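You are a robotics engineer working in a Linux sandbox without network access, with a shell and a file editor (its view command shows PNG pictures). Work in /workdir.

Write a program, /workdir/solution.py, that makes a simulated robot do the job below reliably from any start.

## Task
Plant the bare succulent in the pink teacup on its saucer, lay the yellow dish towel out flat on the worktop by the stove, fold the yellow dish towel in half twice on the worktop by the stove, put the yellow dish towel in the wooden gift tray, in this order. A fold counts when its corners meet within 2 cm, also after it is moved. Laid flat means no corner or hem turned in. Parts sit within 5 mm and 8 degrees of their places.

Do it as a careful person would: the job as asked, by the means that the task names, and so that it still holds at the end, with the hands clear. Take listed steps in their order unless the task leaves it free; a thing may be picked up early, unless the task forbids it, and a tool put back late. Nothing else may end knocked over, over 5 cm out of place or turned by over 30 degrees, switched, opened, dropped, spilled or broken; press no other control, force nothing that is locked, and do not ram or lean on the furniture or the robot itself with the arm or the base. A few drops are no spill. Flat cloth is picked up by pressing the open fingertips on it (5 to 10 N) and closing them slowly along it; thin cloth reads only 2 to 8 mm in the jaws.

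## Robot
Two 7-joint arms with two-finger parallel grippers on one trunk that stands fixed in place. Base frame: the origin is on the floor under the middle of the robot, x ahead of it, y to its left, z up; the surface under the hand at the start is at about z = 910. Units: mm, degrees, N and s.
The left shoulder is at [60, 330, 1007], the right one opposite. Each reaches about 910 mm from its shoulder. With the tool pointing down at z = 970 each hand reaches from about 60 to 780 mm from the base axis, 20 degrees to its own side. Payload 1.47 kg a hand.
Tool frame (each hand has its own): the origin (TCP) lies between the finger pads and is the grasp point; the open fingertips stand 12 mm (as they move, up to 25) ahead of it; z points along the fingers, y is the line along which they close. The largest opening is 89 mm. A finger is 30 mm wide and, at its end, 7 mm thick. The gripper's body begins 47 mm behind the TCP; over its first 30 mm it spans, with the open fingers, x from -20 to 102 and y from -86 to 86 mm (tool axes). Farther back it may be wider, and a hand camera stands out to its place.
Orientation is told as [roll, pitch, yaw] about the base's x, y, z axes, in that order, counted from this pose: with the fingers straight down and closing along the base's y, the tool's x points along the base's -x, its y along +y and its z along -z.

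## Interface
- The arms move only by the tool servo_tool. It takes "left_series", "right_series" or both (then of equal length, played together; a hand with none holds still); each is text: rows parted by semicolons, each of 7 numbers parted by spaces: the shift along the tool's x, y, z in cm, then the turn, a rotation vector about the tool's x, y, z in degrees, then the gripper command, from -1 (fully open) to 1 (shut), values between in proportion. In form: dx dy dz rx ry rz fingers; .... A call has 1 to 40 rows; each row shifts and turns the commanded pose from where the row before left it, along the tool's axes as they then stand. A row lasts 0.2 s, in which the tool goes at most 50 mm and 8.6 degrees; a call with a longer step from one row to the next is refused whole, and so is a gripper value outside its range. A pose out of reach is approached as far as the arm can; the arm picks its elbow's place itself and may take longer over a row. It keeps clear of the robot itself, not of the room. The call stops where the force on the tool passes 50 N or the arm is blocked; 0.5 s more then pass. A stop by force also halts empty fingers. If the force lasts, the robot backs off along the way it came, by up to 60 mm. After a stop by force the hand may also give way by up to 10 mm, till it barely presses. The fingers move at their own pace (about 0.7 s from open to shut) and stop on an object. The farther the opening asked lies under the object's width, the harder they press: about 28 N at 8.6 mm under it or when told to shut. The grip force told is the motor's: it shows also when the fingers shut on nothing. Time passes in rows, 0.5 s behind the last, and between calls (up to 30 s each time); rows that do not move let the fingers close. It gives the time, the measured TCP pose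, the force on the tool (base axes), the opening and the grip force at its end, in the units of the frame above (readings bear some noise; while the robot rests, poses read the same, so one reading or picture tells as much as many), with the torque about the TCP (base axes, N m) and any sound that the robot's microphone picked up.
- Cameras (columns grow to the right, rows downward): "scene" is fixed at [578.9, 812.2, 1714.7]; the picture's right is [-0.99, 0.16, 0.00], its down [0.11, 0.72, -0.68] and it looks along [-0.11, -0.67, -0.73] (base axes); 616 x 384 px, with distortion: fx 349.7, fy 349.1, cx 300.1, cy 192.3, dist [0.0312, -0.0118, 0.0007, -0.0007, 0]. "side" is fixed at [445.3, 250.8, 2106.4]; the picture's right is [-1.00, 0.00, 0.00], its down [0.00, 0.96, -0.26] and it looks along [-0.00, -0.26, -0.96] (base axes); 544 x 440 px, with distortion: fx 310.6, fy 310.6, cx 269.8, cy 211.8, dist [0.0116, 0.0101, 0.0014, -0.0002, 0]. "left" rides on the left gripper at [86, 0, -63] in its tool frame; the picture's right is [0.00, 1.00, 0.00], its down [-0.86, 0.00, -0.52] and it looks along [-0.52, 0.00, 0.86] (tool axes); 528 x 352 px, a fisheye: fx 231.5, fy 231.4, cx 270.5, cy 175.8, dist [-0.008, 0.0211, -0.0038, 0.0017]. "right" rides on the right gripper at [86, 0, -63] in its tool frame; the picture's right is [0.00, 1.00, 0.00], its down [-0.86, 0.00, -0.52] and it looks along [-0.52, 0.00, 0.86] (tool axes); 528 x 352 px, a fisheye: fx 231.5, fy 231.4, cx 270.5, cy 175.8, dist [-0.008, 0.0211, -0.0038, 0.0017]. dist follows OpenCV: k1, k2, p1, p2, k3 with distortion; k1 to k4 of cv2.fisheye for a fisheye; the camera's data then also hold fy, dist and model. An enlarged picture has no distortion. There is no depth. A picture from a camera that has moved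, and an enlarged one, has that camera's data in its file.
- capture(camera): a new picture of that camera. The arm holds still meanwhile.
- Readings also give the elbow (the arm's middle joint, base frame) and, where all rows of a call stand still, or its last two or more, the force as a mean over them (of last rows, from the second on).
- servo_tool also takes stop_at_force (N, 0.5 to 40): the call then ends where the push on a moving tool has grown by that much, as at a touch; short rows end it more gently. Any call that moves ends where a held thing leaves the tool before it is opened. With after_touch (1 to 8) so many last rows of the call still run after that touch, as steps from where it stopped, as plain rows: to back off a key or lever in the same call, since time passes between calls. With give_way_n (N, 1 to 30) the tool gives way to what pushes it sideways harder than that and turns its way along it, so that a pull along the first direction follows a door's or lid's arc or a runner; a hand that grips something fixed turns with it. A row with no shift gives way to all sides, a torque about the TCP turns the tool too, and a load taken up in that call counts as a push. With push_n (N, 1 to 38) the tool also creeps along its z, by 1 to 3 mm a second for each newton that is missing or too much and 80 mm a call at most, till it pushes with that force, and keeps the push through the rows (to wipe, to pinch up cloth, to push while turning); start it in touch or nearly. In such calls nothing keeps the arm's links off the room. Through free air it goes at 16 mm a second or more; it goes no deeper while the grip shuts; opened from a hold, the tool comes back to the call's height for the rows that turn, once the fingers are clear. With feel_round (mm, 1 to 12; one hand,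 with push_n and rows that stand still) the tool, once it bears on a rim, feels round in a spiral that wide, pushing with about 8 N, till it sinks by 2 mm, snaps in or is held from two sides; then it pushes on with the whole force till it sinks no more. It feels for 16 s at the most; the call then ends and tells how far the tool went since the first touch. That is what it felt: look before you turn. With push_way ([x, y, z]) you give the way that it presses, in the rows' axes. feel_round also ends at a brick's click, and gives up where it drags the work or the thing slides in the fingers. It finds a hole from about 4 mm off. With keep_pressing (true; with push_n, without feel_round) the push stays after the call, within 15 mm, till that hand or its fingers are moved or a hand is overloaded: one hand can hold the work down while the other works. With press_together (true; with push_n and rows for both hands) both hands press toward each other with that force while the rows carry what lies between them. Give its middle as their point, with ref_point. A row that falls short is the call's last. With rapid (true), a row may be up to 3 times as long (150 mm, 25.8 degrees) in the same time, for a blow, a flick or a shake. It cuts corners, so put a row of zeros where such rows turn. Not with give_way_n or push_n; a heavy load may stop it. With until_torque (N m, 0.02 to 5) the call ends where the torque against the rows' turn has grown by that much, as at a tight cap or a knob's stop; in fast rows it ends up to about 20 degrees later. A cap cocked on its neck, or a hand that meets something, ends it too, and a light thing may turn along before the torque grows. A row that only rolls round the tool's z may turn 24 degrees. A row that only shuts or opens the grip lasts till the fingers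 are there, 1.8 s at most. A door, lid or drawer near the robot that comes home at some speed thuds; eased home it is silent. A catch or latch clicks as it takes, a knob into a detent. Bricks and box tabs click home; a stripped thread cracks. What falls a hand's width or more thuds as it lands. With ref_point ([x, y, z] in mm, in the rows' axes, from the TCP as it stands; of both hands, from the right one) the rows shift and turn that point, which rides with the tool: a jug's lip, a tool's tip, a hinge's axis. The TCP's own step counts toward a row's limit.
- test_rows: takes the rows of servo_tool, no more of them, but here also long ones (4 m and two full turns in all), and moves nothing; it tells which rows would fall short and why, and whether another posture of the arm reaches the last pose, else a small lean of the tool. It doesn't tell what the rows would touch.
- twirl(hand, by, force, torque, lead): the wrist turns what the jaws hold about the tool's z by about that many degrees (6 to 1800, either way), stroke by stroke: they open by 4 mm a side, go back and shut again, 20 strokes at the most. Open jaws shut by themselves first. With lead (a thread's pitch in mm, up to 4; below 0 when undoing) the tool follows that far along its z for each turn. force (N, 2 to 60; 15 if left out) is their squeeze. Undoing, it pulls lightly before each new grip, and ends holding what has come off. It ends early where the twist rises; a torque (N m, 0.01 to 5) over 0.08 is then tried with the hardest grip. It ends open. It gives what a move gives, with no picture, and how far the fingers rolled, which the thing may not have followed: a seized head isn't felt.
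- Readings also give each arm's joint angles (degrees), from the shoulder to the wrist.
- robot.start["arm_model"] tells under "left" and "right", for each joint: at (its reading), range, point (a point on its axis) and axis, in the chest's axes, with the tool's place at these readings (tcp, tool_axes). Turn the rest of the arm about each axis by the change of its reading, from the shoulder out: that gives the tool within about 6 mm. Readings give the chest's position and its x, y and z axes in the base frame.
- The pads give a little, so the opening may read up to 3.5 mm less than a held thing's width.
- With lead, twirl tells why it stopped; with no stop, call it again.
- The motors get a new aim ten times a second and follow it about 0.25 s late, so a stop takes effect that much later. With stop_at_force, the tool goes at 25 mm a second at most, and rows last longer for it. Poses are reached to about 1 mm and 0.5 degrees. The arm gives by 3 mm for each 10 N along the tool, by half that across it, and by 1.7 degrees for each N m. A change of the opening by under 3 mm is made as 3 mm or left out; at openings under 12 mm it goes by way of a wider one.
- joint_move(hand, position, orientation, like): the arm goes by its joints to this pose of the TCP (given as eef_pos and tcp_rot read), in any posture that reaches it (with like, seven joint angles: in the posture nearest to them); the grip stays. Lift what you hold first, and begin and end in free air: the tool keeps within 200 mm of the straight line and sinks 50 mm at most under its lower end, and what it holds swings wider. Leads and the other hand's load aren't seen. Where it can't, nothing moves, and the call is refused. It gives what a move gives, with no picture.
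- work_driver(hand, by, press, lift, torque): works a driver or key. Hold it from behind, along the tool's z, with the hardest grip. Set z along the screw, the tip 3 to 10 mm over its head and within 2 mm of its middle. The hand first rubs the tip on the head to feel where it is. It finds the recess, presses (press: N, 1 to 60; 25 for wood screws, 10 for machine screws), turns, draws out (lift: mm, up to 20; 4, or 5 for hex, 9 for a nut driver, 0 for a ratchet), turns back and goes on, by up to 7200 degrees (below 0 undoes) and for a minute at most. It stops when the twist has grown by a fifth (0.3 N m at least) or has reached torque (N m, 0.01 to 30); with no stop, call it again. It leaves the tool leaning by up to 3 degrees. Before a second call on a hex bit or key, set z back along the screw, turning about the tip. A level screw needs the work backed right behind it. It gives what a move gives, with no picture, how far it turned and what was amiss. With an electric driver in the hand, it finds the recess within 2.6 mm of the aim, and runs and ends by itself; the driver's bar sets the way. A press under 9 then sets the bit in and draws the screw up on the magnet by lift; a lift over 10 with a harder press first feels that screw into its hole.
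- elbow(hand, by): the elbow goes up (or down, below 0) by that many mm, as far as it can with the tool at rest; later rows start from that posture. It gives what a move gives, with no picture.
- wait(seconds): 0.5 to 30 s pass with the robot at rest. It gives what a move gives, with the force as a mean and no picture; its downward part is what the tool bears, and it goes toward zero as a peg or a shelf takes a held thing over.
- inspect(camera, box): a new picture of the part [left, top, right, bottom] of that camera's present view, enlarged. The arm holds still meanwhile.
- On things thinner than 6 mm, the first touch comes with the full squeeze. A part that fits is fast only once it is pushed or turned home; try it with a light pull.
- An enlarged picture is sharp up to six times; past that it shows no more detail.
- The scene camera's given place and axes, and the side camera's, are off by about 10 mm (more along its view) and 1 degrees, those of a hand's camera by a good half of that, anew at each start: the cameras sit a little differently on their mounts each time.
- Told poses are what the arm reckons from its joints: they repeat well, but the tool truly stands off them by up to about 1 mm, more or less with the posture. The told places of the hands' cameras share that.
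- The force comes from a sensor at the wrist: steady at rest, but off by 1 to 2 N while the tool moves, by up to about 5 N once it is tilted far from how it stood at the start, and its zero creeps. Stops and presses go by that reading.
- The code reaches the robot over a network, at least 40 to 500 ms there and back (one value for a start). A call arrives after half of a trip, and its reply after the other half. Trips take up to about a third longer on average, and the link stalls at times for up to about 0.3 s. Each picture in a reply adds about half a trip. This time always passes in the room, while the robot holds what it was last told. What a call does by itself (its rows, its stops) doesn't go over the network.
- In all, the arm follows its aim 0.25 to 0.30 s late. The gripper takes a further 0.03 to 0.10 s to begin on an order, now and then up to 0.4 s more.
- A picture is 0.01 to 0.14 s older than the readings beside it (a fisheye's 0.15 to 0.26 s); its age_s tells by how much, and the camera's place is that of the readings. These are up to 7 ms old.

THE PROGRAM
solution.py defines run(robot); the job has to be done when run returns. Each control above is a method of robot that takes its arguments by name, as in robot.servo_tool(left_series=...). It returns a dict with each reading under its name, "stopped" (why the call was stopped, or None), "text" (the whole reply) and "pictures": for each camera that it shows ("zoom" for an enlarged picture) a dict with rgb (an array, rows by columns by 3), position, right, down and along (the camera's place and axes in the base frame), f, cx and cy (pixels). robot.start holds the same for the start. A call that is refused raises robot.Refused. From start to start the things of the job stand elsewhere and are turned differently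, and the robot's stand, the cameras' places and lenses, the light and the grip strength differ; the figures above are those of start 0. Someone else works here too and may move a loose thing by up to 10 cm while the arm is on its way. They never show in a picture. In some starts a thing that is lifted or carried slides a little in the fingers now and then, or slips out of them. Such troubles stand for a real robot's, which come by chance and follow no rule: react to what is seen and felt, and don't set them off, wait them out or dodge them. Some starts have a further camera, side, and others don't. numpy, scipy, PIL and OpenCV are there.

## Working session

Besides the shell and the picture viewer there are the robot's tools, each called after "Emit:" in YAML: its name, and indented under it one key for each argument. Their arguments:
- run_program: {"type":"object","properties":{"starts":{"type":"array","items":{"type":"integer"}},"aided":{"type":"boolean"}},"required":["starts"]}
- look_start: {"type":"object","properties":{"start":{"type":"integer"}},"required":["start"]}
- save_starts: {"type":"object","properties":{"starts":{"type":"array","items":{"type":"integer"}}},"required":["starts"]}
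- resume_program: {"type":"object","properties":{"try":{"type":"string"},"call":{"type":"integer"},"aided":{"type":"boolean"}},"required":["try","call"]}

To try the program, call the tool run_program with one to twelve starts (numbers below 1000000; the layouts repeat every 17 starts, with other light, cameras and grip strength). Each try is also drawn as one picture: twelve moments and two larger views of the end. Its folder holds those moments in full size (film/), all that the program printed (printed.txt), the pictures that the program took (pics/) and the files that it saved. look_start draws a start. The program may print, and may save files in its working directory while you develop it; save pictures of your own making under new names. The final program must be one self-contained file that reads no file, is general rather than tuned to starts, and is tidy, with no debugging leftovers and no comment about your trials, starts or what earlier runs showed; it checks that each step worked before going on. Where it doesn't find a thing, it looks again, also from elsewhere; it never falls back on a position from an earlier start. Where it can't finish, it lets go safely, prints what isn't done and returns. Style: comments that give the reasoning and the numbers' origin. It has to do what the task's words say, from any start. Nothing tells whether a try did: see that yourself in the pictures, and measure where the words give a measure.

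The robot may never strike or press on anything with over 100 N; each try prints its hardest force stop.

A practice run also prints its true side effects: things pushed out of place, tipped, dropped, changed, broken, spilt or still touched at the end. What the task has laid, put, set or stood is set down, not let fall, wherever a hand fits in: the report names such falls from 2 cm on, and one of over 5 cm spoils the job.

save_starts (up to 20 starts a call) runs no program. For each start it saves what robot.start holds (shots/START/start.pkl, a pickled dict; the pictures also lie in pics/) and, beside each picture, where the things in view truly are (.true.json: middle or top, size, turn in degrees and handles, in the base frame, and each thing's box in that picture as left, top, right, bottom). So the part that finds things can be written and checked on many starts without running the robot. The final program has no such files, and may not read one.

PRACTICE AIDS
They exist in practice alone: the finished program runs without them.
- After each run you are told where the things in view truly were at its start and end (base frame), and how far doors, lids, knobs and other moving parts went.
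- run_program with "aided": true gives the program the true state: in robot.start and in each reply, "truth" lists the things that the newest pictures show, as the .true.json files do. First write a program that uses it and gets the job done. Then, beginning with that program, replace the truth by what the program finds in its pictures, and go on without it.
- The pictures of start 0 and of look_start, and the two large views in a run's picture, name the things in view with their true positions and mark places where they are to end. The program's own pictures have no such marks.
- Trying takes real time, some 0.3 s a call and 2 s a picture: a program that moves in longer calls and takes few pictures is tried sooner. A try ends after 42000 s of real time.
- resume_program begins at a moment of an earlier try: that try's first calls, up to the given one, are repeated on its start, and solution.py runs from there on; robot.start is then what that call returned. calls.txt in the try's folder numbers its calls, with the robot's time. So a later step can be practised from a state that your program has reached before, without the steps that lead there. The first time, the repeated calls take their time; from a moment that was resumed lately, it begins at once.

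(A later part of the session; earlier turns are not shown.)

```bash
cd /workdir; cat src/b_view.py src/c_eyes.py
```

```text
TABLE = 910.0                  # the worktop's height, from the task's description
FRONT, WALL = 198.0, 822.0     # its front edge and the wall behind it, as x


class Sheet:
    """A grid on which pictures are laid out: rows along x, columns along y, or along z if it
    stands upright."""

    def __init__(self, low, high, step, upright=False):
        self.low, self.step, self.upright = np.array(low, float), step, upright
        self.shape = tuple(np.round((np.array(high) - self.low) / step).astype(int) + 1)
        self.xy = self.point(np.moveaxis(np.indices(self.shape), 0, -1))

    @classmethod
    def around(cls, centre, half, step):
        return cls(np.asarray(centre[:2]) - half, np.asarray(centre[:2]) + half, step)

    def point(self, cell):
        return self.low + np.asarray(cell) * self.step

    def read(self, layer, xy):
        """The layer's values at these points; zero off the grid."""
        cells = np.moveaxis((np.asarray(xy) - self.low) / self.step, -1, 0)
        flat = ndimage.map_coordinates(layer.astype(np.float32), cells.reshape(2, -1), order=1)
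        return flat.reshape(cells.shape[1:])


class View:
    """A hand camera's picture with its pose. mount holds the camera's shift (mm) and turn
    (degrees) on the hand, in its own axes, against the place that the robot tells. Only the
    part down to lowest (rad under the axis) is used: the fingertips begin at 0.15."""

    def __init__(self, hand, picture, mount, lowest=0.13):
        self.hand, self.picture, self.rgb = hand, picture, np.asarray(picture["rgb"])
        self.lowest = lowest
        told = np.array([picture[k] for k in ("right", "down", "along")], float).T
        self.axes = told @ Rotation.from_rotvec(mount[3:], degrees=True).as_matrix()
        self.eye = np.array(picture["position"], float) + told @ mount[:3]
        self.focal = np.array([picture["f"], picture.get("fy", picture["f"])], float)
        self.middle = np.array([picture["cx"], picture["cy"]], float)

    def pixel(self, points):
        """Where the points lie in the picture, and whether they show there."""
        local = (np.asarray(points, float) - self.eye) @ self.axes
        across = np.maximum(np.linalg.norm(local[..., :2], axis=-1, keepdims=True), 1e-9)
        angle = np.arctan2(across, local[..., 2:])
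        if self.picture.get("model") == "fisheye":
            radius = angle * np.polyval([*self.picture["dist"][::-1], 1.0], angle ** 2)
        else:
            radius = np.tan(np.minimum(angle, 1.5))
        side = local[..., :2] / across
        uv = self.middle + self.focal * radius * side
        inside = (uv >= 1).all(-1) & (uv <= np.array(self.rgb.shape[1::-1]) - 2).all(-1)
        # The lens goes dark from 1.08 rad out.
        return uv, inside & (angle[..., 0] < 1.05) & ((angle * side)[..., 1] < self.lowest)

    def lay_out(self, sheet, level=TABLE):
        """The picture as seen square on to the sheet, true for what lies at that level."""
        points = np.dstack([sheet.xy, np.full(sheet.shape, level)])
        uv, seen = self.pixel(points[..., [0, 2, 1]] if sheet.upright else points)
        return cv2.remap(self.rgb, uv.astype(np.float32), None, cv2.INTER_LINEAR), seen


def grain_matches(views, sheet):
    """Pairs of places at which two views put the same patch of the worktop's grain."""
    half, search = 16, 11  # cells of 2 mm: 64 mm patches, and twice the mounts' stated error
    grains = []
    for view in views:
        rgb, seen = view.lay_out(sheet)
        grey = np.log(rgb.mean(2, dtype=np.float32) + 10)
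        # Only the dark top itself lies at a known height: not its glare, nor what stands on it.
        level = cv2.GaussianBlur(grey, (0, 0), 3)
        seen &= (level < np.median(level[seen]) + 0.5) & (vividness(rgb) < 0.3)
        clear = ndimage.minimum_filter(seen, 2 * half + 5, mode="constant")
        grains.append((cv2.GaussianBlur(grey, (0, 0), 0.8) - level, clear))
    found, edge = [], half + search
    for i, j in zip(*np.triu_indices(len(views), 1)):
        (one, clear), (two, clear_too) = grains[i], grains[j]
        spots = np.argwhere((clear & clear_too)[edge:-edge:half, edge:-edge:half]) * half + edge
        for r, c in spots:
            score = cv2.matchTemplate(two[r - edge:r + edge + 1, c - edge:c + edge + 1],
                                      one[r - half:r + half + 1, c - half:c + half + 1],
                                      cv2.TM_CCOEFF_NORMED)
            y, x = np.unravel_index(score.argmax(), score.shape)
            if score[y, x] > 0.55 and 0 < min(y, x) and max(y, x) < 2 * search:
                slope = np.array(np.gradient(score[y - 1:y + 2, x - 1:x + 2]))[:, 1, 1]
                bend = np.array([np.diff(score[y - 1:y + 2, x], 2), np.diff(score[y, x - 1:x + 2], 2)])
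                shift = np.array([y, x]) - search - slope / np.minimum(bend[:, 0], -1e-6)
                found.append((i, j, *sheet.point((r, c)), *sheet.point(shift + (r, c))))
    return np.array(found).reshape(-1, 6)


def vividness(rgb):
    smooth = cv2.GaussianBlur(rgb.astype(np.float32), (0, 0), 1.5)
    return np.ptp(smooth, axis=2) / (smooth.max(2) + 40)


def calibrate(views):
    """The cameras' mounts that make these views, taken with differently turned wrists, agree
    on the worktop's grain. The stated error of some 5 mm would miss the saucer's well."""
    sheet = Sheet((FRONT, -700), (WALL, 700), 2.0)
    mounts = np.zeros(12)

    def remounted(values):
        return [View(v.hand, v.picture, values.reshape(2, 6)[HANDS.index(v.hand)]) for v in views]

    for _ in range(2):
        current = remounted(mounts)
        matches = grain_matches(current, sheet)
        which = matches[:, :2].astype(int)
        points = np.dstack([matches[:, 2:].reshape(-1, 2, 2), np.full(which.shape, TABLE)])
        eyes, axes = np.array([v.eye for v in current]), np.array([v.axes for v in current])
        rays = np.einsum("nkij,nki->nkj", axes[which], points - eyes[which])

        def misses(values):
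            trial = remounted(values)
            eye = np.array([v.eye for v in trial])[which]
            ray = np.einsum("nkij,nkj->nki", np.array([v.axes for v in trial])[which], rays)
            hit = eye + ray * (TABLE - eye[..., 2:]) / ray[..., 2:]
            return np.r_[(hit[:, 0, :2] - hit[:, 1, :2]).ravel(), values / np.tile([6, 6, 6, .6, .6, .6], 2)]

        mounts = least_squares(misses, mounts, loss="cauchy", f_scale=1.0).x
    return dict(zip(HANDS, mounts.reshape(2, 6)))


CAMERA = np.array([86.0, 0.0, -63.0])    # a hand's camera in its tool frame
SIGHT = np.array([-0.26, 0.0, 0.966])    # the middle of its free view, clear of the fingertips


def vantage(hand, target, yaw, height):
    """A pose whose camera looks at the target from this far above it: straight down if the
    arm reaches, else from as little toward the shoulder as it takes."""
    for pull in range(0, 600, 10):
        eye = target + at(pull * unit(SHOULDER[hand] - target[:2]), height)
        pose = Pose(eye, yaw)
        for _ in range(8):
            pose.lean += np.degrees(unit(target - eye) - pose.axes @ SIGHT)[:2]
        pose.p = eye - pose.axes @ CAMERA
        if stretch(hand, pose) < 620:
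            break
    return pose.but(yaw=wrist_yaw(hand, pose.p, yaw))


class Eyes:
    """The hands' cameras, with their mounts and colour casts as measured on the worktop."""

    def __init__(self, arms):
        self.arms = arms
        self.mount = {hand: np.zeros(6) for hand in HANDS}
        self.cast = {}

    def snap(self, hand, **options):
        picture = self.arms.call("capture", camera=hand)["pictures"][hand]
        return View(hand, picture, self.mount[hand], **options)

    def close_up(self, hand, target, radius):
        """An enlarged picture of what lies within this radius of the target."""
        wide = self.snap(hand)
        uv, _ = wide.pixel(target)
        half = max(30, wide.focal[0] * np.arctan2(radius, dist(target, wide.eye)))
        size = np.array(wide.rgb.shape[1::-1])
        uv = np.clip(uv, 30, size - 30)
        box = np.r_[np.maximum(uv - half, 0), np.minimum(uv + half, size)]
        reply = self.arms.call("inspect", camera=hand, box=[int(v) for v in box])
        return View(hand, reply["pictures"]["zoom"], self.mount[hand])

    def survey(self):
        """Three views from each hand, a quarter turn apart, which settle the mounts and show
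        the whole worktop."""
        views = []
        for x, y, z, turn, lean in ((400, 330, 1270, 0, (0, 0)), (500, 250, 1240, 90, (12, 0)),
                                    (420, 270, 1230, 180, (0, 0))):
            self.arms.move({hand: Pose((x, SIDE[hand] * y, z), INWARD[hand] - SIDE[hand] * turn, lean)
                            for hand in HANDS})
            self.arms.call("wait", seconds=0.5)
            views += [self.snap(hand) for hand in HANDS]
        self.mount = calibrate(views)
        views = [View(view.hand, view.picture, self.mount[view.hand]) for view in views]
        sheet = Sheet((FRONT + 10, -500), (WALL - 10, 500), 4.0)
        for hand in HANDS:
            laid = [view.lay_out(sheet) for view in views if view.hand == hand]
            tone = np.log(np.vstack([rgb[seen] for rgb, seen in laid]) + 4.0)
            bare = tone[:, 1] < np.median(tone[:, 1])  # the darker half is worktop
            self.cast[hand] = np.median(tone[bare] - tone[bare, 1:2], axis=0)
        return views

    def tones(self, view, sheet, level=TABLE):
        """Layers of log brightness, red over green, and green over blue, with where they were
        seen. The colours count from the worktop's, which takes out light and camera."""
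        rgb, seen = view.lay_out(sheet, level)
        tone = np.log(cv2.GaussianBlur(rgb.astype(np.float32), (0, 0), 0.8) + 4) - self.cast[view.hand]
        red, green, blue = np.moveaxis(tone.astype(np.float32), -1, 0)
        return green, red - green, green - blue, seen
```

```bash
cd /workdir; cat src/d_cloth.py src/e_things.py
```

```text
def gap_to(mask, step):
    """Each cell's distance from the mask, mm."""
    return cv2.distanceTransform((~mask).astype(np.uint8), cv2.DIST_L2, cv2.DIST_MASK_PRECISE) * step


def closed(mask, radius, step):
    return gap_to(gap_to(mask, step) > radius, step) > radius - step


def largest(mask):
    labels, count = ndimage.label(mask)
    return labels == 1 + np.argmax(np.bincount(labels.ravel(), minlength=2)[1:]) if count else mask


def outline(mask, sheet):
    """The mask's outer edge, anticlockwise from above, a point every 2 mm."""
    contours, _ = cv2.findContours(mask.astype(np.uint8), cv2.RETR_EXTERNAL, cv2.CHAIN_APPROX_NONE)
    ring = sheet.point(max(contours, key=len)[:, 0, ::-1])
    ring = ndimage.gaussian_filter1d(ring, 1.0, axis=0, mode="wrap")
    if cv2.contourArea(ring.astype(np.float32), True) < 0:
        ring = ring[::-1]
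    ring = np.vstack([ring, ring[:1]])
    run = np.r_[0, np.cumsum(np.linalg.norm(np.diff(ring, axis=0), axis=1))]
    return np.array([np.interp(np.arange(0, run[-1], 2.0), run, v) for v in ring.T]).T


class Tip:
    """A pointed place of the towel's outline. Its two hems leave it along the headings
    hems[0] and hems[1]; the cloth lies anticlockwise from the first."""

    def __init__(self, xy, hems):
        self.xy, self.hems = np.array(xy, float), tuple(hems)
        self.angle = (hems[1] - hems[0]) % 360
        self.inward = hems[0] + self.angle / 2


class Cloth:
    """The towel's outline in one view, laid out on a sheet at the given level."""

    def __init__(self, eyes, view, sheet, level=TABLE + 2):
        self.sheet, self.view, self.level, step = sheet, view, level, sheet.step
        light, red, yellow, self.seen = eyes.tones(view, sheet, level)
        # The checks measure about 1 in green over blue and 0.1 in red over green; the tray's
        # wood has 0.25 and 0.13.
        checks = self.seen & (yellow - 2 * red > 0.3) & (yellow > 0.45) & (red > -0.15)
        checks = ndimage.binary_opening(checks, iterations=max(1, round(1.5 / step)))
        # The bands between them, and along some hems, are 14 mm wide, no darker than the
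        # checks, less red than wood and warmer than glare; the worktop is half as bright.
        blur = lambda layer: cv2.GaussianBlur(layer.astype(np.float32), (0, 0), 12 / step)
        shade = blur(light * checks) / np.maximum(blur(checks), 1e-6)
        bright = light > np.maximum(shade, np.sum(light * checks) / max(checks.sum(), 1) - 0.15) - 0.3
        bands = bright & (yellow - 3 * red > 0.03) & (yellow + red > -0.13)
        body = bands & (gap_to(checks, step) < 24) | closed(checks, 9, step)
        body = ndimage.binary_opening(body & self.seen, iterations=max(1, round(1.5 / step)))
        self.mask = ndimage.binary_fill_holes(largest(closed(body, 4, step)))
        self.area = self.mask.sum() * step ** 2
        self.yellow, self.light = yellow, light
        self.ring = outline(self.mask, sheet) if self.area > 400 else np.zeros((0, 2))

    def tips(self):
        """The outline's corners of under 130 degrees that lie well inside the view."""
        ring, found = self.ring, []
        if len(ring) < 60:
            return found
        ahead, behind = np.roll(ring, -14, 0) - ring, np.roll(ring, 14, 0) - ring
        angle = np.degrees(np.arctan2(*behind.T[::-1]) - np.arctan2(*ahead.T[::-1])) % 360
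        clear = self.sheet.read(gap_to(~np.pad(self.seen[1:-1, 1:-1], 1), self.sheet.step), ring) > 5
        for i in np.flatnonzero((angle == ndimage.minimum_filter1d(angle, 21, mode="wrap"))
                                & (angle < 130) & clear):
            lines = []
            for sign in (1, -1):
                arm = ring[(i + sign * np.arange(3, 26)) % len(ring)]
                along = np.linalg.svd(arm - arm.mean(0))[2][0]
                lines.append((arm.mean(0), along * np.sign(along @ (arm[-1] - arm[0]))))
            (p, u), (q, v) = lines
            meet = p + u * np.linalg.lstsq(np.c_[u, -v], q - p, rcond=None)[0][0]
            found.append(Tip(meet if dist(meet, ring[i]) < 8 else ring[i], (heading(u), heading(v))))
        return found

    def weave(self, xy, radius):
        """The heading of the pattern's bands round a place (to a quarter turn), and how well
        they agree, from 0 to 1."""
        near = np.linalg.norm(self.sheet.xy - xy, axis=-1) < radius
        near &= gap_to(~self.mask, self.sheet.step) > 4
        gx, gy = np.gradient(cv2.GaussianBlur(self.yellow, (0, 0), 1.5 / self.sheet.step))
        slope = (gx + 1j * gy)[near]
        total = np.sum(slope ** 4 / (np.abs(slope) ** 2 + 1e-12))
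        return float(np.degrees(np.angle(total)) / 4), abs(total) / (np.sum(np.abs(slope) ** 2) + 1e-12)


class Patch:
    """The four-sided figure that fits the towel's outline, its corners anticlockwise. flaw is
    how far the two part at the worst: a turned-in corner or a flap shows there."""

    def __init__(self, cloth):
        ring = cloth.ring
        box = cv2.boxPoints(cv2.minAreaRect(ring.astype(np.float32))).astype(float)
        box = box[np.argsort([heading(p - box.mean(0)) for p in box])]
        lines = []
        for a, b in zip(box, np.roll(box, -1, 0)):
            u, length = unit(b - a), dist(a, b)
            along, inside = (ring - a) @ u, (ring - a) @ (-u[1], u[0])
            marks = np.linspace(0.15, 0.85, 15) * length
            edge = [inside[np.abs(along - mark) < 4].min() for mark in marks]
            slope, offset = theilslopes(edge, marks)[:2]
            lines.append((a + offset * np.array([-u[1], u[0]]), u + slope * np.array([-u[1], u[0]])))
        self.corners = np.array([p + u * np.linalg.solve(np.c_[u, -v], q - p)[0]
                                 for (p, u), (q, v) in zip(np.roll(lines, 1, 0), lines)])
        self.centre = self.corners.mean(0)
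        self.edges = np.roll(self.corners, -1, 0) - self.corners
        self.sides = np.linalg.norm(self.edges, axis=1)
        border = self.corners + np.linspace(0, 1, 120)[:, None, None] * self.edges
        apart = cdist(border.reshape(-1, 2), ring)
        self.flaw = max(apart.min(0).max(), apart.min(1).max())

    def short_edge(self):
        """The left and right corner of the short edge that faces the robot most."""
        first = int(self.sides[1::2].sum() < self.sides[::2].sum())
        i = min((first, first + 2), key=lambda i: unit(self.edges[i])[1])
        return self.corners[i], self.corners[(i + 1) % 4]


def pink(light, red, yellow):
    """The glaze measures 0.2 in red and -0.18 in yellow; nothing else here has both."""
    return np.minimum(red, -yellow) / 0.16


def leaf(light, red, yellow):
    """The rosette measures about -0.3 in red. Grey things reach -0.13, and the garden things
    nearby are far bluer or yellower."""
    return np.minimum((-red - 0.12) / 0.12, (0.45 - np.abs(yellow)) / 0.1)


def wood(light, red, yellow):
    """The tray measures 0.07 and more in red and 0.13 and more in yellow, but is not as purely
    yellow as the towel."""
    return np.minimum(np.minimum(red / 0.07, yellow / 0.14), (0.4 + 2 * red - yellow) / 0.15)


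class Thing:
    """A rigid thing, known by its colour and by its outline at one height over its foot: a
    circle (half is its radius) or a rectangle (half its length and width)."""

    def __init__(self, name, colour, height, half):
        self.name, self.colour, self.height, self.half = name, colour, height, np.atleast_1d(half)
        self.xy, self.heading, self.foot = None, 0.0, TABLE

    def outside(self, offsets, degrees):
        """How far these offsets from its middle lie outside the outline."""
        if len(self.half) == 1:
            return np.linalg.norm(offsets, axis=-1) - self.half[0]
        return (np.abs(offsets @ np.c_[way(degrees), way(degrees + 90)]) - self.half).max(-1)

    def fit(self, layer, sheet, headings):
        """Where the outline best parts the layer's high values inside from low ones outside."""
        band = 4 * sheet.step
        cells = int((np.linalg.norm(self.half) + 2 * band) / sheet.step)
        offsets = Sheet.around((0, 0), cells * sheet.step, sheet.step).xy
        found = []
        for degrees in headings:
            edge = self.outside(offsets, degrees) / band
            kernel = -edge * np.exp(-edge ** 2 * 2)
            kernel /= 2 * np.where(edge < 0, kernel[edge < 0].sum(), -kernel[edge > 0].sum())
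            score = cv2.filter2D(layer.astype(np.float32), -1, kernel, borderType=cv2.BORDER_CONSTANT)
            cell = np.unravel_index(score.argmax(), score.shape)
            found.append((score[cell], sheet.point(cell), degrees))
        return max(found, key=lambda match: match[0])

    def layer(self, eyes, views, sheet, level):
        """1 where the views show its colour, -1 where they don't, 0 where they show nothing."""
        total, count = 0.0, 0
        for view in views:
            *tones, seen = eyes.tones(view, sheet, level)
            total, count = total + seen * (2 * np.clip(self.colour(*tones), 0, 1) - 1), count + seen
        return total / np.maximum(count, 1)

    def spot(self, eyes, views, sheet):
        """Notes where the views show it; False if under half its outline is to be seen."""
        layer = self.layer(eyes, views, sheet, self.foot + self.height)
        score, xy, degrees = self.fit(layer, sheet, [0] if len(self.half) == 1 else range(-90, 90, 4))
        if len(self.half) == 2:
            score, xy, degrees = self.fit(layer, sheet, degrees + np.arange(-3, 3.1, 0.5))
        self.score = score
        if score > 0.4:
            self.xy, self.heading = xy, degrees
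        return score > 0.4


WORKTOP = Sheet((FRONT, -850), (WALL, 800), 3.0)


def sweep(eyes):
    """Views of the whole worktop from other places than the survey's, one by one."""
    for hand, y in (("right", -300), ("right", -620), ("left", 0), ("left", 300), ("left", 560)):
        for x, yaw in ((640, 180), (380, INWARD[hand])):
            eyes.arms.travel({hand: vantage(hand, at((x, y), TABLE), yaw, 420),
                              OTHER[hand]: parked(OTHER[hand])})
            yield eyes.snap(hand)


def find(eyes, thing, views=()):
    """Finds the thing in these views, or else looks for it all over the worktop."""
    if views and thing.spot(eyes, views, WORKTOP):
        return
    if not any(thing.spot(eyes, [view], WORKTOP) for view in sweep(eyes)):
        raise Failed(f"the {thing.name} was not found")


def clutter(eyes, views):
    """The cells of WORKTOP that no view shows as bare: its tones stay within about 0.1."""
    bare = np.zeros(WORKTOP.shape, bool)
    for view in views:
        light, red, yellow, seen = eyes.tones(view, WORKTOP, TABLE + 10)
        odd = np.maximum(np.hypot(red, yellow) / 0.16, (light - np.median(light[seen])) / 0.7)
        bare |= seen & (cv2.GaussianBlur(np.minimum(odd, 2), (0, 0), 1.0) < 1)
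    return ndimage.binary_opening(~bare)
```

```bash
cd /workdir; cat src/f_towel.py src/g_fold.py
```

```text
LONG, SHORT = 450.0, 315.0  # the towel's sides


    """The towel is not as this step needs it; it is let go and looked at anew."""


def tips_ahead(width):
    """How far the fingertips stand ahead of the TCP at this opening (the fingers swing on
    links); felt by touching the worktop."""
    return np.interp(width, [0, 20, 40, 50, 60, 76, 89], [24.3, 24.8, 23.6, 22.5, 20.7, 16.7, 11.8])


class Pinch:
    """Where and how the jaws gather the cloth. steady is the level direction toward the
    finger that is to stay in place, so that the rest of the towel is not dragged along."""

    def __init__(self, xy, yaw, width, inward, steady=(0.0, 0.0), lean=(0.0, 0.0)):
        self.xy, self.yaw, self.width, self.lean = np.array(xy, float), yaw, width, lean
        self.inward, self.steady = inward, np.array(steady, float)

    @classmethod
    def across(cls, tip, depth=18.0, width=46.0):
        """Closes across the tip: it takes up least cloth, but some tips only buckle downward."""
        return cls(tip.xy + depth * way(tip.inward), tip.inward, width, tip.inward)

    @classmethod
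    def along(cls, tip, hem):
        """Closes along a hem, from just outside the corner to 60 mm in, the fingers' 30 mm
        wholly on the cloth: that raises a pleat at any corner."""
        u, normal = way(tip.hems[hem]), tip.hems[hem] + (-90 if hem else 90)
        return cls(tip.xy + 25 * u + 15 * way(normal), normal, 70.0, tip.inward, u)


class Towel:
    """Handles the towel in the free strip of the worktop whose middle is at y = middle."""

    def __init__(self, arms, eyes, middle):
        self.arms, self.eyes, self.middle = arms, eyes, middle
        self.held = {}  # per holding hand: the corner's inward heading, counted from the yaw

    def look(self, hand, xy, half, height, yaw=None):
        target = at(xy, TABLE)
        self.arms.travel({hand: vantage(hand, target, INWARD[hand] if yaw is None else yaw, height)})
        view = self.eyes.snap(hand) if half > 250 else self.eyes.close_up(hand, target, half)
        return Cloth(self.eyes, view, Sheet.around(xy, half, 1.0))

    def carry(self, goals, **options):
        """A move that ends the step if a hand loses the cloth or cannot get there."""
        goals = {hand: [raised(hand, pose) for pose in poses] for hand, poses in goals.items()}
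        arrived = self.arms.move(goals, **options)
        # A pleat reads 2 mm and more in the jaws, a single layer a little over 1.
        if any(self.arms.opening(hand) < 0.7 for hand in self.held):
            raise Again("the towel slipped out")
        if not arrived and not ("stop_at_force" in options and self.arms.now["stopped"]):
            raise Again(self.arms.now["stopped"] or "a pose was out of reach")

    def pinch(self, pinches, press=2.2, steps=7, lift=35):
        """Pinches the cloth up ({hand: Pinch}) and lifts it a little; True if all hands hold."""
        arms, above = self.arms, {}
        for hand, pinch in pinches.items():
            yaw = pinch.yaw + (180 if wrist_room(hand, pinch.xy, pinch.yaw) < 20 else 0)
            pose = in_reach(hand, Pose(at(pinch.xy, TABLE + 25), wrist_yaw(hand, pinch.xy, yaw),
                                       pinch.lean, pinch.width))
            above[hand] = pose.shifted(-tips_ahead(pinch.width) * pose.axes[:, 2])
        arms.travel(above)
        for hand in pinches:
            arms.touch(hand, 35)
        # The arm gives 3 mm for 10 N, so 2.2 mm below the touch presses with about 7 N.
        closing = {hand: [arms.aim[hand].but(width=w).shifted(
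            at(pinch.steady * (pinch.width - w) / 2, tips_ahead(w) - tips_ahead(pinch.width) - press))
            for w in pinch.width * np.r_[1, np.linspace(1, 0, steps)]] for hand, pinch in pinches.items()}
        arms.move(closing)
        arms.move({hand: arms.aim[hand].but(width=0).shifted(lift * UP) for hand in pinches})
        for hand, pinch in pinches.items():
            if arms.opening(hand) > 1.7:
                self.held[hand] = wrap(pinch.inward - arms.aim[hand].yaw)
        return all(hand in self.held for hand in pinches)

    def release(self, *hands, width=60.0):
        for hand in hands:
            self.held.pop(hand, None)
        self.arms.move({hand: self.arms.aim[hand].but(width=width) for hand in hands}, least_rows=2)

    def take_tip(self, hand, near, styles):
        """Looks closely at the tip near that place and pinches it, in each style in turn."""
        for style in styles:
            cloth = self.look(hand, near, 100, 200)
            tips = [tip for tip in cloth.tips() if dist(tip.xy, near) < 60]
            if not tips:
                break
            tip = min(tips, key=lambda tip: dist(tip.xy, near))
            if self.pinch({hand: style(tip)}):
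                return tip
            self.release(hand)
            near = tip.xy
        raise Again("a corner could not be pinched")

    def take_heap(self, xy):
        """One hand takes the place that sticks out farthest, which is at or near a corner."""
        hand = "left" if xy[1] > -160 else "right"
        self.arms.travel({OTHER[hand]: parked(OTHER[hand])})
        cloth = self.look(hand, xy, 260, 340, 180)
        centre = cloth.sheet.xy[cloth.mask].mean(0)
        tip = max(cloth.tips(), key=lambda tip: dist(tip.xy, centre) - 0.3 * tip.angle
                  - 0.3 * dist(tip.xy, SHOULDER[hand]))
        self.take_tip(hand, tip.xy, [Pinch.across, lambda tip: Pinch.across(tip, 30, 80)])
        self.held[hand] = 0.0  # a bunched grip has no way that it must face
        return hand

    def facing(self, hand, xy, inward):
        """The yaw that points the held corner's cloth this way, as far as the wrist allows."""
        out = heading(np.asarray(xy[:2]) - SHOULDER[hand])
        return float(np.clip(180 + wrap(inward - self.held[hand] - 180), out + 20, out + 340))

    def trail(self, holder):
        """Hangs the towel from one hand and drags its lowest corner out flat on the worktop;
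        gives that corner's place and the length that hung."""
        arms, taker, side = self.arms, OTHER[holder], SIDE[holder]
        start, end = self.middle - side * 180, self.middle + side * 270
        hold = Pose((370, start, 1480), self.facing(holder, (370, start), INWARD[holder]), width=0)
        watch = Pose((330, start - side * 260, 1150), INWARD[taker], (0, side * 60))
        watch.p[1] = np.clip(watch.p[1], -520, 520)
        up = arms.aim[holder].but(p=at(arms.aim[holder].p, 1300), lean=(0, 0))
        self.carry({holder: [up, hold], taker: [parked(taker), watch]})
        hanging = Cloth(self.eyes, self.eyes.snap(taker), Sheet((120, 880), (620, 1450), 2.0, True), start)
        if not len(hanging.ring):
            raise Again("the towel does not hang from the hand")
        length = hold.p[2] - hanging.ring[:, 1].min()
        # Going down more slowly than along, the tip trails instead of folding under.
        low = TABLE + length - 190
        path = ((370, start, min(hold.p[2], low + 210)), (385, start + 0.6 * (end - start), low), (400, end, low))
        self.carry({holder: [hold.but(p=p) for p in path]})
        cloth = self.look(taker, (385, end - side * 260), 260, 330)
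        if not len(cloth.ring):
            raise Again("the towel's tip is not in view")
        return cloth.ring[np.argmax(np.linalg.norm(cloth.ring - (400, end), axis=1))], length

    def abreast(self, x, z, span, facing=0.0, lean=0.0):
        """Both hands side by side over the strip. Each corner points at the other hand, turned
        by facing toward the robot."""
        poses = {}
        for hand in HANDS:
            xy = (x, self.middle + SIDE[hand] * span / 2)
            yaw = self.facing(hand, xy, INWARD[hand] - SIDE[hand] * facing)
            poses[hand] = in_reach(hand, Pose(at(xy, z), yaw, (lean, 0), 0), 0.0)
        return poses

    def through(self, *stations, **options):
        self.carry({hand: [poses[hand] for poses in stations] for hand in HANDS}, **options)

    def tauten(self, x, z, least, most, facing=0.0):
        """Draws the hands apart till the cloth pulls; gives how far apart they are then."""
        self.through(self.abreast(x, z, least, facing))
        self.through(self.abreast(x, z, most, facing), stop_at_force=2.5)
        return dist(self.arms.place("left"), self.arms.place("right"))

    def take_diagonal(self, xy):
        """Hand over hand to two opposite corners: whatever the towel hangs by, its lowest point
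        is a corner, and from a corner it is the opposite one."""
        holder = self.take_heap(xy)
        for turn in range(4):
            taker = OTHER[holder]
            tip, length = self.trail(holder)
            hem = 0 if taker == "right" else 1  # the one that keeps the wrist from its stops
            square = lambda tip: 72 < tip.angle < 108
            tip = self.take_tip(taker, tip, [lambda tip: Pinch.along(tip, hem) if square(tip) else Pinch.across(tip),
                                             lambda tip: Pinch.along(tip, 1 - hem)])
            span = self.tauten(470, 1250, length - 160, 590)
            print("  length", round(length), "span", round(span), "angle", round(tip.angle))
            if span > 450 and square(tip):
                return taker, span
            self.through(self.abreast(470, 1250, span - 100))
            self.release(holder)
            holder = taker
        raise Again("two opposite corners were not found")

    def take_short_edge(self, keeper, span):
        """Lays the towel down doubled along its diagonal. The free corners then stick out as two
        tips, and the one nearer to a hand shares a short edge with it."""
        taker, side = OTHER[keeper], SIDE[keeper]
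        self.through(self.abreast(510, 1170, span - 4), self.abreast(260, 960, span - 4))
        self.release(taker)
        kept = self.arms.place(keeper)[:2]
        cloth = self.look(taker, (420, self.middle + side * 40), 260, 330)
        tips = [tip for tip in cloth.tips() if tip.xy[0] > 350 and 200 < dist(tip.xy, kept) < 345]
        if not tips:
            raise Again("the doubled towel shows no corner")
        tip = max(tips, key=lambda tip: side * tip.xy[1])
        short = 0 if side > 0 else 1
        self.take_tip(taker, tip.xy, [lambda tip: Pinch.along(tip, short)] * 2)

    def spread(self):
        """Lifts the short edge, lets the far hem hang past the worktop's front and draws the
        towel back up over that edge, which smooths it."""
        arms = self.arms
        self.through({hand: arms.aim[hand].shifted(120 * UP) for hand in HANDS})
        span = self.tauten(400, 1430, 180, 330, 45) - 4
        print("  span", round(span)); cap('scene'); towel_truth('hang')
        self.through(self.abreast(175, 1410, span, 45, 30), self.abreast(160, 1310, span, 45, 10),
                     self.abreast(330, 1170, span, 45), self.abreast(560, 1000, span, 45),
                     self.abreast(680, 945, span, 45), speed=180)
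        self.release(*HANDS, width=70)
        arms.travel({hand: parked(hand) for hand in HANDS})


OVERHANG = 27.0  # of a hem past the worktop's front: more would droop out of the finger's way
PULL = 12.0
INSET = 22.0     # from the towel's side to a finger's middle


def turned(xy, about, degrees):
    cos, sin = way(degrees)
    return about + np.array([[cos, -sin], [sin, cos]]) @ (np.asarray(xy[:2]) - about)


def on_pad(end, yaw, lean, width):
    """The leaning pose in which the lower finger's pad ends at this point."""
    pose = Pose(end, yaw, lean, width)
    _, across, along = pose.axes.T
    return pose.but(p=end - tips_ahead(width) * along + np.sign(across[2]) * width / 2 * across)


class Folder(Towel):
    def patch(self, xy, half):
        return Patch(self.look("left", xy, half, 130 + half))

    def slide(self, poses, about, turn, shift):
        """Presses open fingertips on the towel and moves it as a whole: turned about a point,
        and shifted. The layers hold on to each other better than to the worktop."""
        arms = self.arms
        arms.travel(poses)
        for hand in poses:
            arms.touch(hand, 40)
        pressed = {hand: arms.aim[hand].shifted(-3 * UP) for hand in poses}
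        arms.move({hand: [pose.but(p=at(turned(pose.p, about, turn * s) + s * shift, pose.p[2]),
                                   yaw=pose.yaw + turn * s) for s in np.linspace(0, 1, 4)]
                   for hand, pose in pressed.items()}, speed=80, turn_rate=25)
        arms.move({hand: arms.aim[hand].shifted(50 * UP) for hand in poses})

    def turn(self, patch, by):
        """Turns the towel about its middle under one hand."""
        pose = Pose(at(patch.centre, TABLE + 42), 180 - by / 2)
        self.slide({"left": pose}, patch.centre, by, (410, 0) - patch.centre)

    def splay(self, hand, span):
        """The sideways lean that keeps the wrists 170 mm apart."""
        return np.array([0.0, -SIDE[hand] * max(0.0, 170 - span) / 8.5])

    def near_corner(self, hand, guess, skew):
        """Where the near corner of the lying layer is on this hand's side, seen from where the
        hand stands. It is told from its two edges, clear of the fingers."""
        view = self.eyes.close_up(hand, at(guess, TABLE), 90)
        cloth = Cloth(self.eyes, view, Sheet.around(guess, 100, 1.0), TABLE)
        axes = np.array([way(skew), -SIDE[hand] * way(skew + 90)])  # both run into the cloth
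        ring = cloth.ring @ axes.T
        if len(ring) < 40:
            raise Again("a corner is not where it should be")
        corner = ring[np.argmin(ring.sum(1))]
        for axis, marks in ((0, (4, 8, 12, 16, 20)), (1, (28, 32, 36, 40, 44))):
            strips = [ring[np.abs(ring[:, 1 - axis] - corner[1 - axis] - mark) < 3, axis] for mark in marks]
            corner[axis] = np.median([strip.min() for strip in strips if len(strip)] or corner[axis])
        return corner @ axes

    def near_corners(self, middle, skew=0.0):
        half = way(skew + 90) * (self.span / 2 + INSET)
        corners = np.array([self.near_corner(hand, middle + SIDE[hand] * half, skew) for hand in HANDS])
        print('   corners', corners.ravel())
        if abs(dist(*corners) - 2 * np.linalg.norm(half)) > 40:
            raise Again("a corner is not where it should be")
        return corners

    def hem(self, xy, z, lean=35.0, skew=0.0, width=0.0):
        """Both hands on a hem whose middle is at xy, z above the worktop (one height, or one
        for each hand). The fingers lean along the heading skew, square to the hem."""
        poses = {}
        for hand, height in zip(HANDS, np.broadcast_to(z, 2)):
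            end = at(xy + SIDE[hand] * self.span / 2 * way(skew + 90), TABLE + height)
            tilt = turned((lean, 0) + self.splay(hand, self.span), np.zeros(2), skew)
            tilt = raised(hand, on_pad(end, INWARD[hand] + skew, tilt, width).shifted(10 * UP)).lean
            poses[hand] = on_pad(end, INWARD[hand] + skew, tilt, width)
        return poses

    def take_hem(self, patch):
        """Slides the near short edge over the worktop's front and takes it by its faces."""
        arms, ends = self.arms, patch.short_edge()
        middle, width = np.mean(ends, axis=0), dist(*ends)
        turn, span = wrap(90 - heading(ends[0] - ends[1])), max(width - 90, 110)
        goal = np.array([FRONT - OVERHANG, 0.0])
        self.slide({hand: Pose(at(turned(middle + (90, SIDE[hand] * span / 2), middle, -turn), TABLE + 42),
                               INWARD[hand] - turn, self.splay(hand, span)) for hand in HANDS},
                   middle, turn, goal - middle)
        self.span = width - 2 * INSET
        self.through(self.hem((FRONT - 10, 0), 120, width=OPEN))
        corners = self.near_corners(goal)
        towel_truth('over')
        y = corners[:, 1].mean()
        self.span = dist(*corners) - 2 * INSET
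        self.depth = (FRONT - corners[:, 0]) * 1.1 - 6
        self.through(*[self.hem((FRONT + dx, y), z, width=OPEN) for dx, z in ((-37, 20), (-37, -35), (-8, -35))])
        self.through(self.hem((FRONT - 7, y), 7, width=OPEN), speed=60)
        self.through(*[self.hem((FRONT - 7, y), 7, width=w) for w in (70, 52, 36, 22, 10, 0, 0)])
        self.held = dict.fromkeys(HANDS, 0.0)
        print('  HEM #', NCALL[0], [arms.opening(h) for h in HANDS], self.depth); zoom('left'); towel_truth('gripped')
        self.through(self.hem((200, y), 70))

    def comb(self, length, depth):
        """Hangs the towel beyond the worktop's front, so that its end is drawn up over that edge
        and lands flat instead of tucking under."""
        self.through(self.hem((200, 0), length + 15, 20), self.hem((150, 0), length + 15, 20),
                     self.hem((150, 0), length - depth, 20), speed=170)

    def lay_again(self, patch):
        """Turns the towel end for end; the corners that were pinched hang free and fall flat."""
        self.take_hem(patch)
        self.comb(LONG - 20, 200)
        self.through(self.hem((330, 0), 200, 20), self.hem((560, 0), 70, 0), self.hem((650, 0), 10, -8), speed=140)
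        self.held = {}
        self.through(*[self.hem((650 + dx, 0), z, -8, width=w) for dx, z, w in
                       ((0, 10, 25), (0, 8, 50), (0, 8, 50), (40, 8, 50), (40, 80, 50))], speed=70)

    def let_go(self, xy, z, lean, skew, back):
        """Opens a little and backs the lower fingers out from under the hem."""
        self.held = {}
        self.through(*[self.hem(xy - by * way(skew), z + up, lean, skew, width) for by, up, width in
                       ((0, 0, 12), (0, 0, 24), (0, 0, 24), (back, 3, 24), (back + 5, 70, 24))], speed=70)

    def fold(self, patch, length, lift, trials=()):
        """Hangs the towel by its near hem, trails the lower half out away from the robot, turns
        back and lays the held corners on the two that lie."""
        self.take_hem(patch)
        free, rise = length - self.depth.mean(), length / 2 - self.depth.mean()
        middle, skew, lift = np.array([285.0, 0.0]), 0.0, np.full(2, float(lift))
        self.comb(free, 60)
        self.through(self.hem((150 + 0.5 * free, 0), 0.55 * free, 20),
                     self.hem(middle + (0.8 * free, 0), 0.3 * free, 20), speed=140)
        print('  TRAILED #', NCALL[0])
        for attempt in range(len(trials) + 3):
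            if attempt < len(trials): lift[:] = trials[attempt]
            self.through(self.hem(middle + (length / 2 + 15) * way(skew), rise - 15, 5, skew), speed=140)
            corners = self.near_corners(middle, skew)
            towel_truth('apex')
            ends = corners + np.outer(self.depth, way(skew))
            middle, end, skew = corners.mean(0), ends.mean(0), heading(ends[0] - ends[1]) - 90
            u = way(skew)
            self.through(self.hem(end + (rise - 20) * u, rise - 20 + lift, 5, skew),
                         self.hem(end + 40 * u, 40 + lift, 35, skew), speed=120)
            self.through(self.hem(end - PULL * u, 18, 45, skew), speed=60)
            lying = self.near_corners(middle, skew)
            short = (corners - lying) @ u - PULL
            aside = (lying.mean(0) - middle) @ way(skew + 90)
            print('   lift', lift, 'pad', end - PULL * u, round(skew, 1), 'short', short, 'aside', round(aside, 1)); towel_truth('placed')
            if attempt >= len(trials) - 1 and np.abs(short).max() < 6 and abs(aside) < 6:
                break
            lift += 0.8 * short
            middle = lying.mean(0)
            self.through(self.hem(end + 40 * u, 50, 35, skew))
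        self.let_go(end - PULL * u, 18, 45, skew, 45)
        self.arms.travel({"right": parked("right")})
        patch = self.patch(middle + length / 4 * u, 220)
        print('  FOLDED #', NCALL[0], patch.sides, patch.flaw); towel_truth('folded')
        return patch
```

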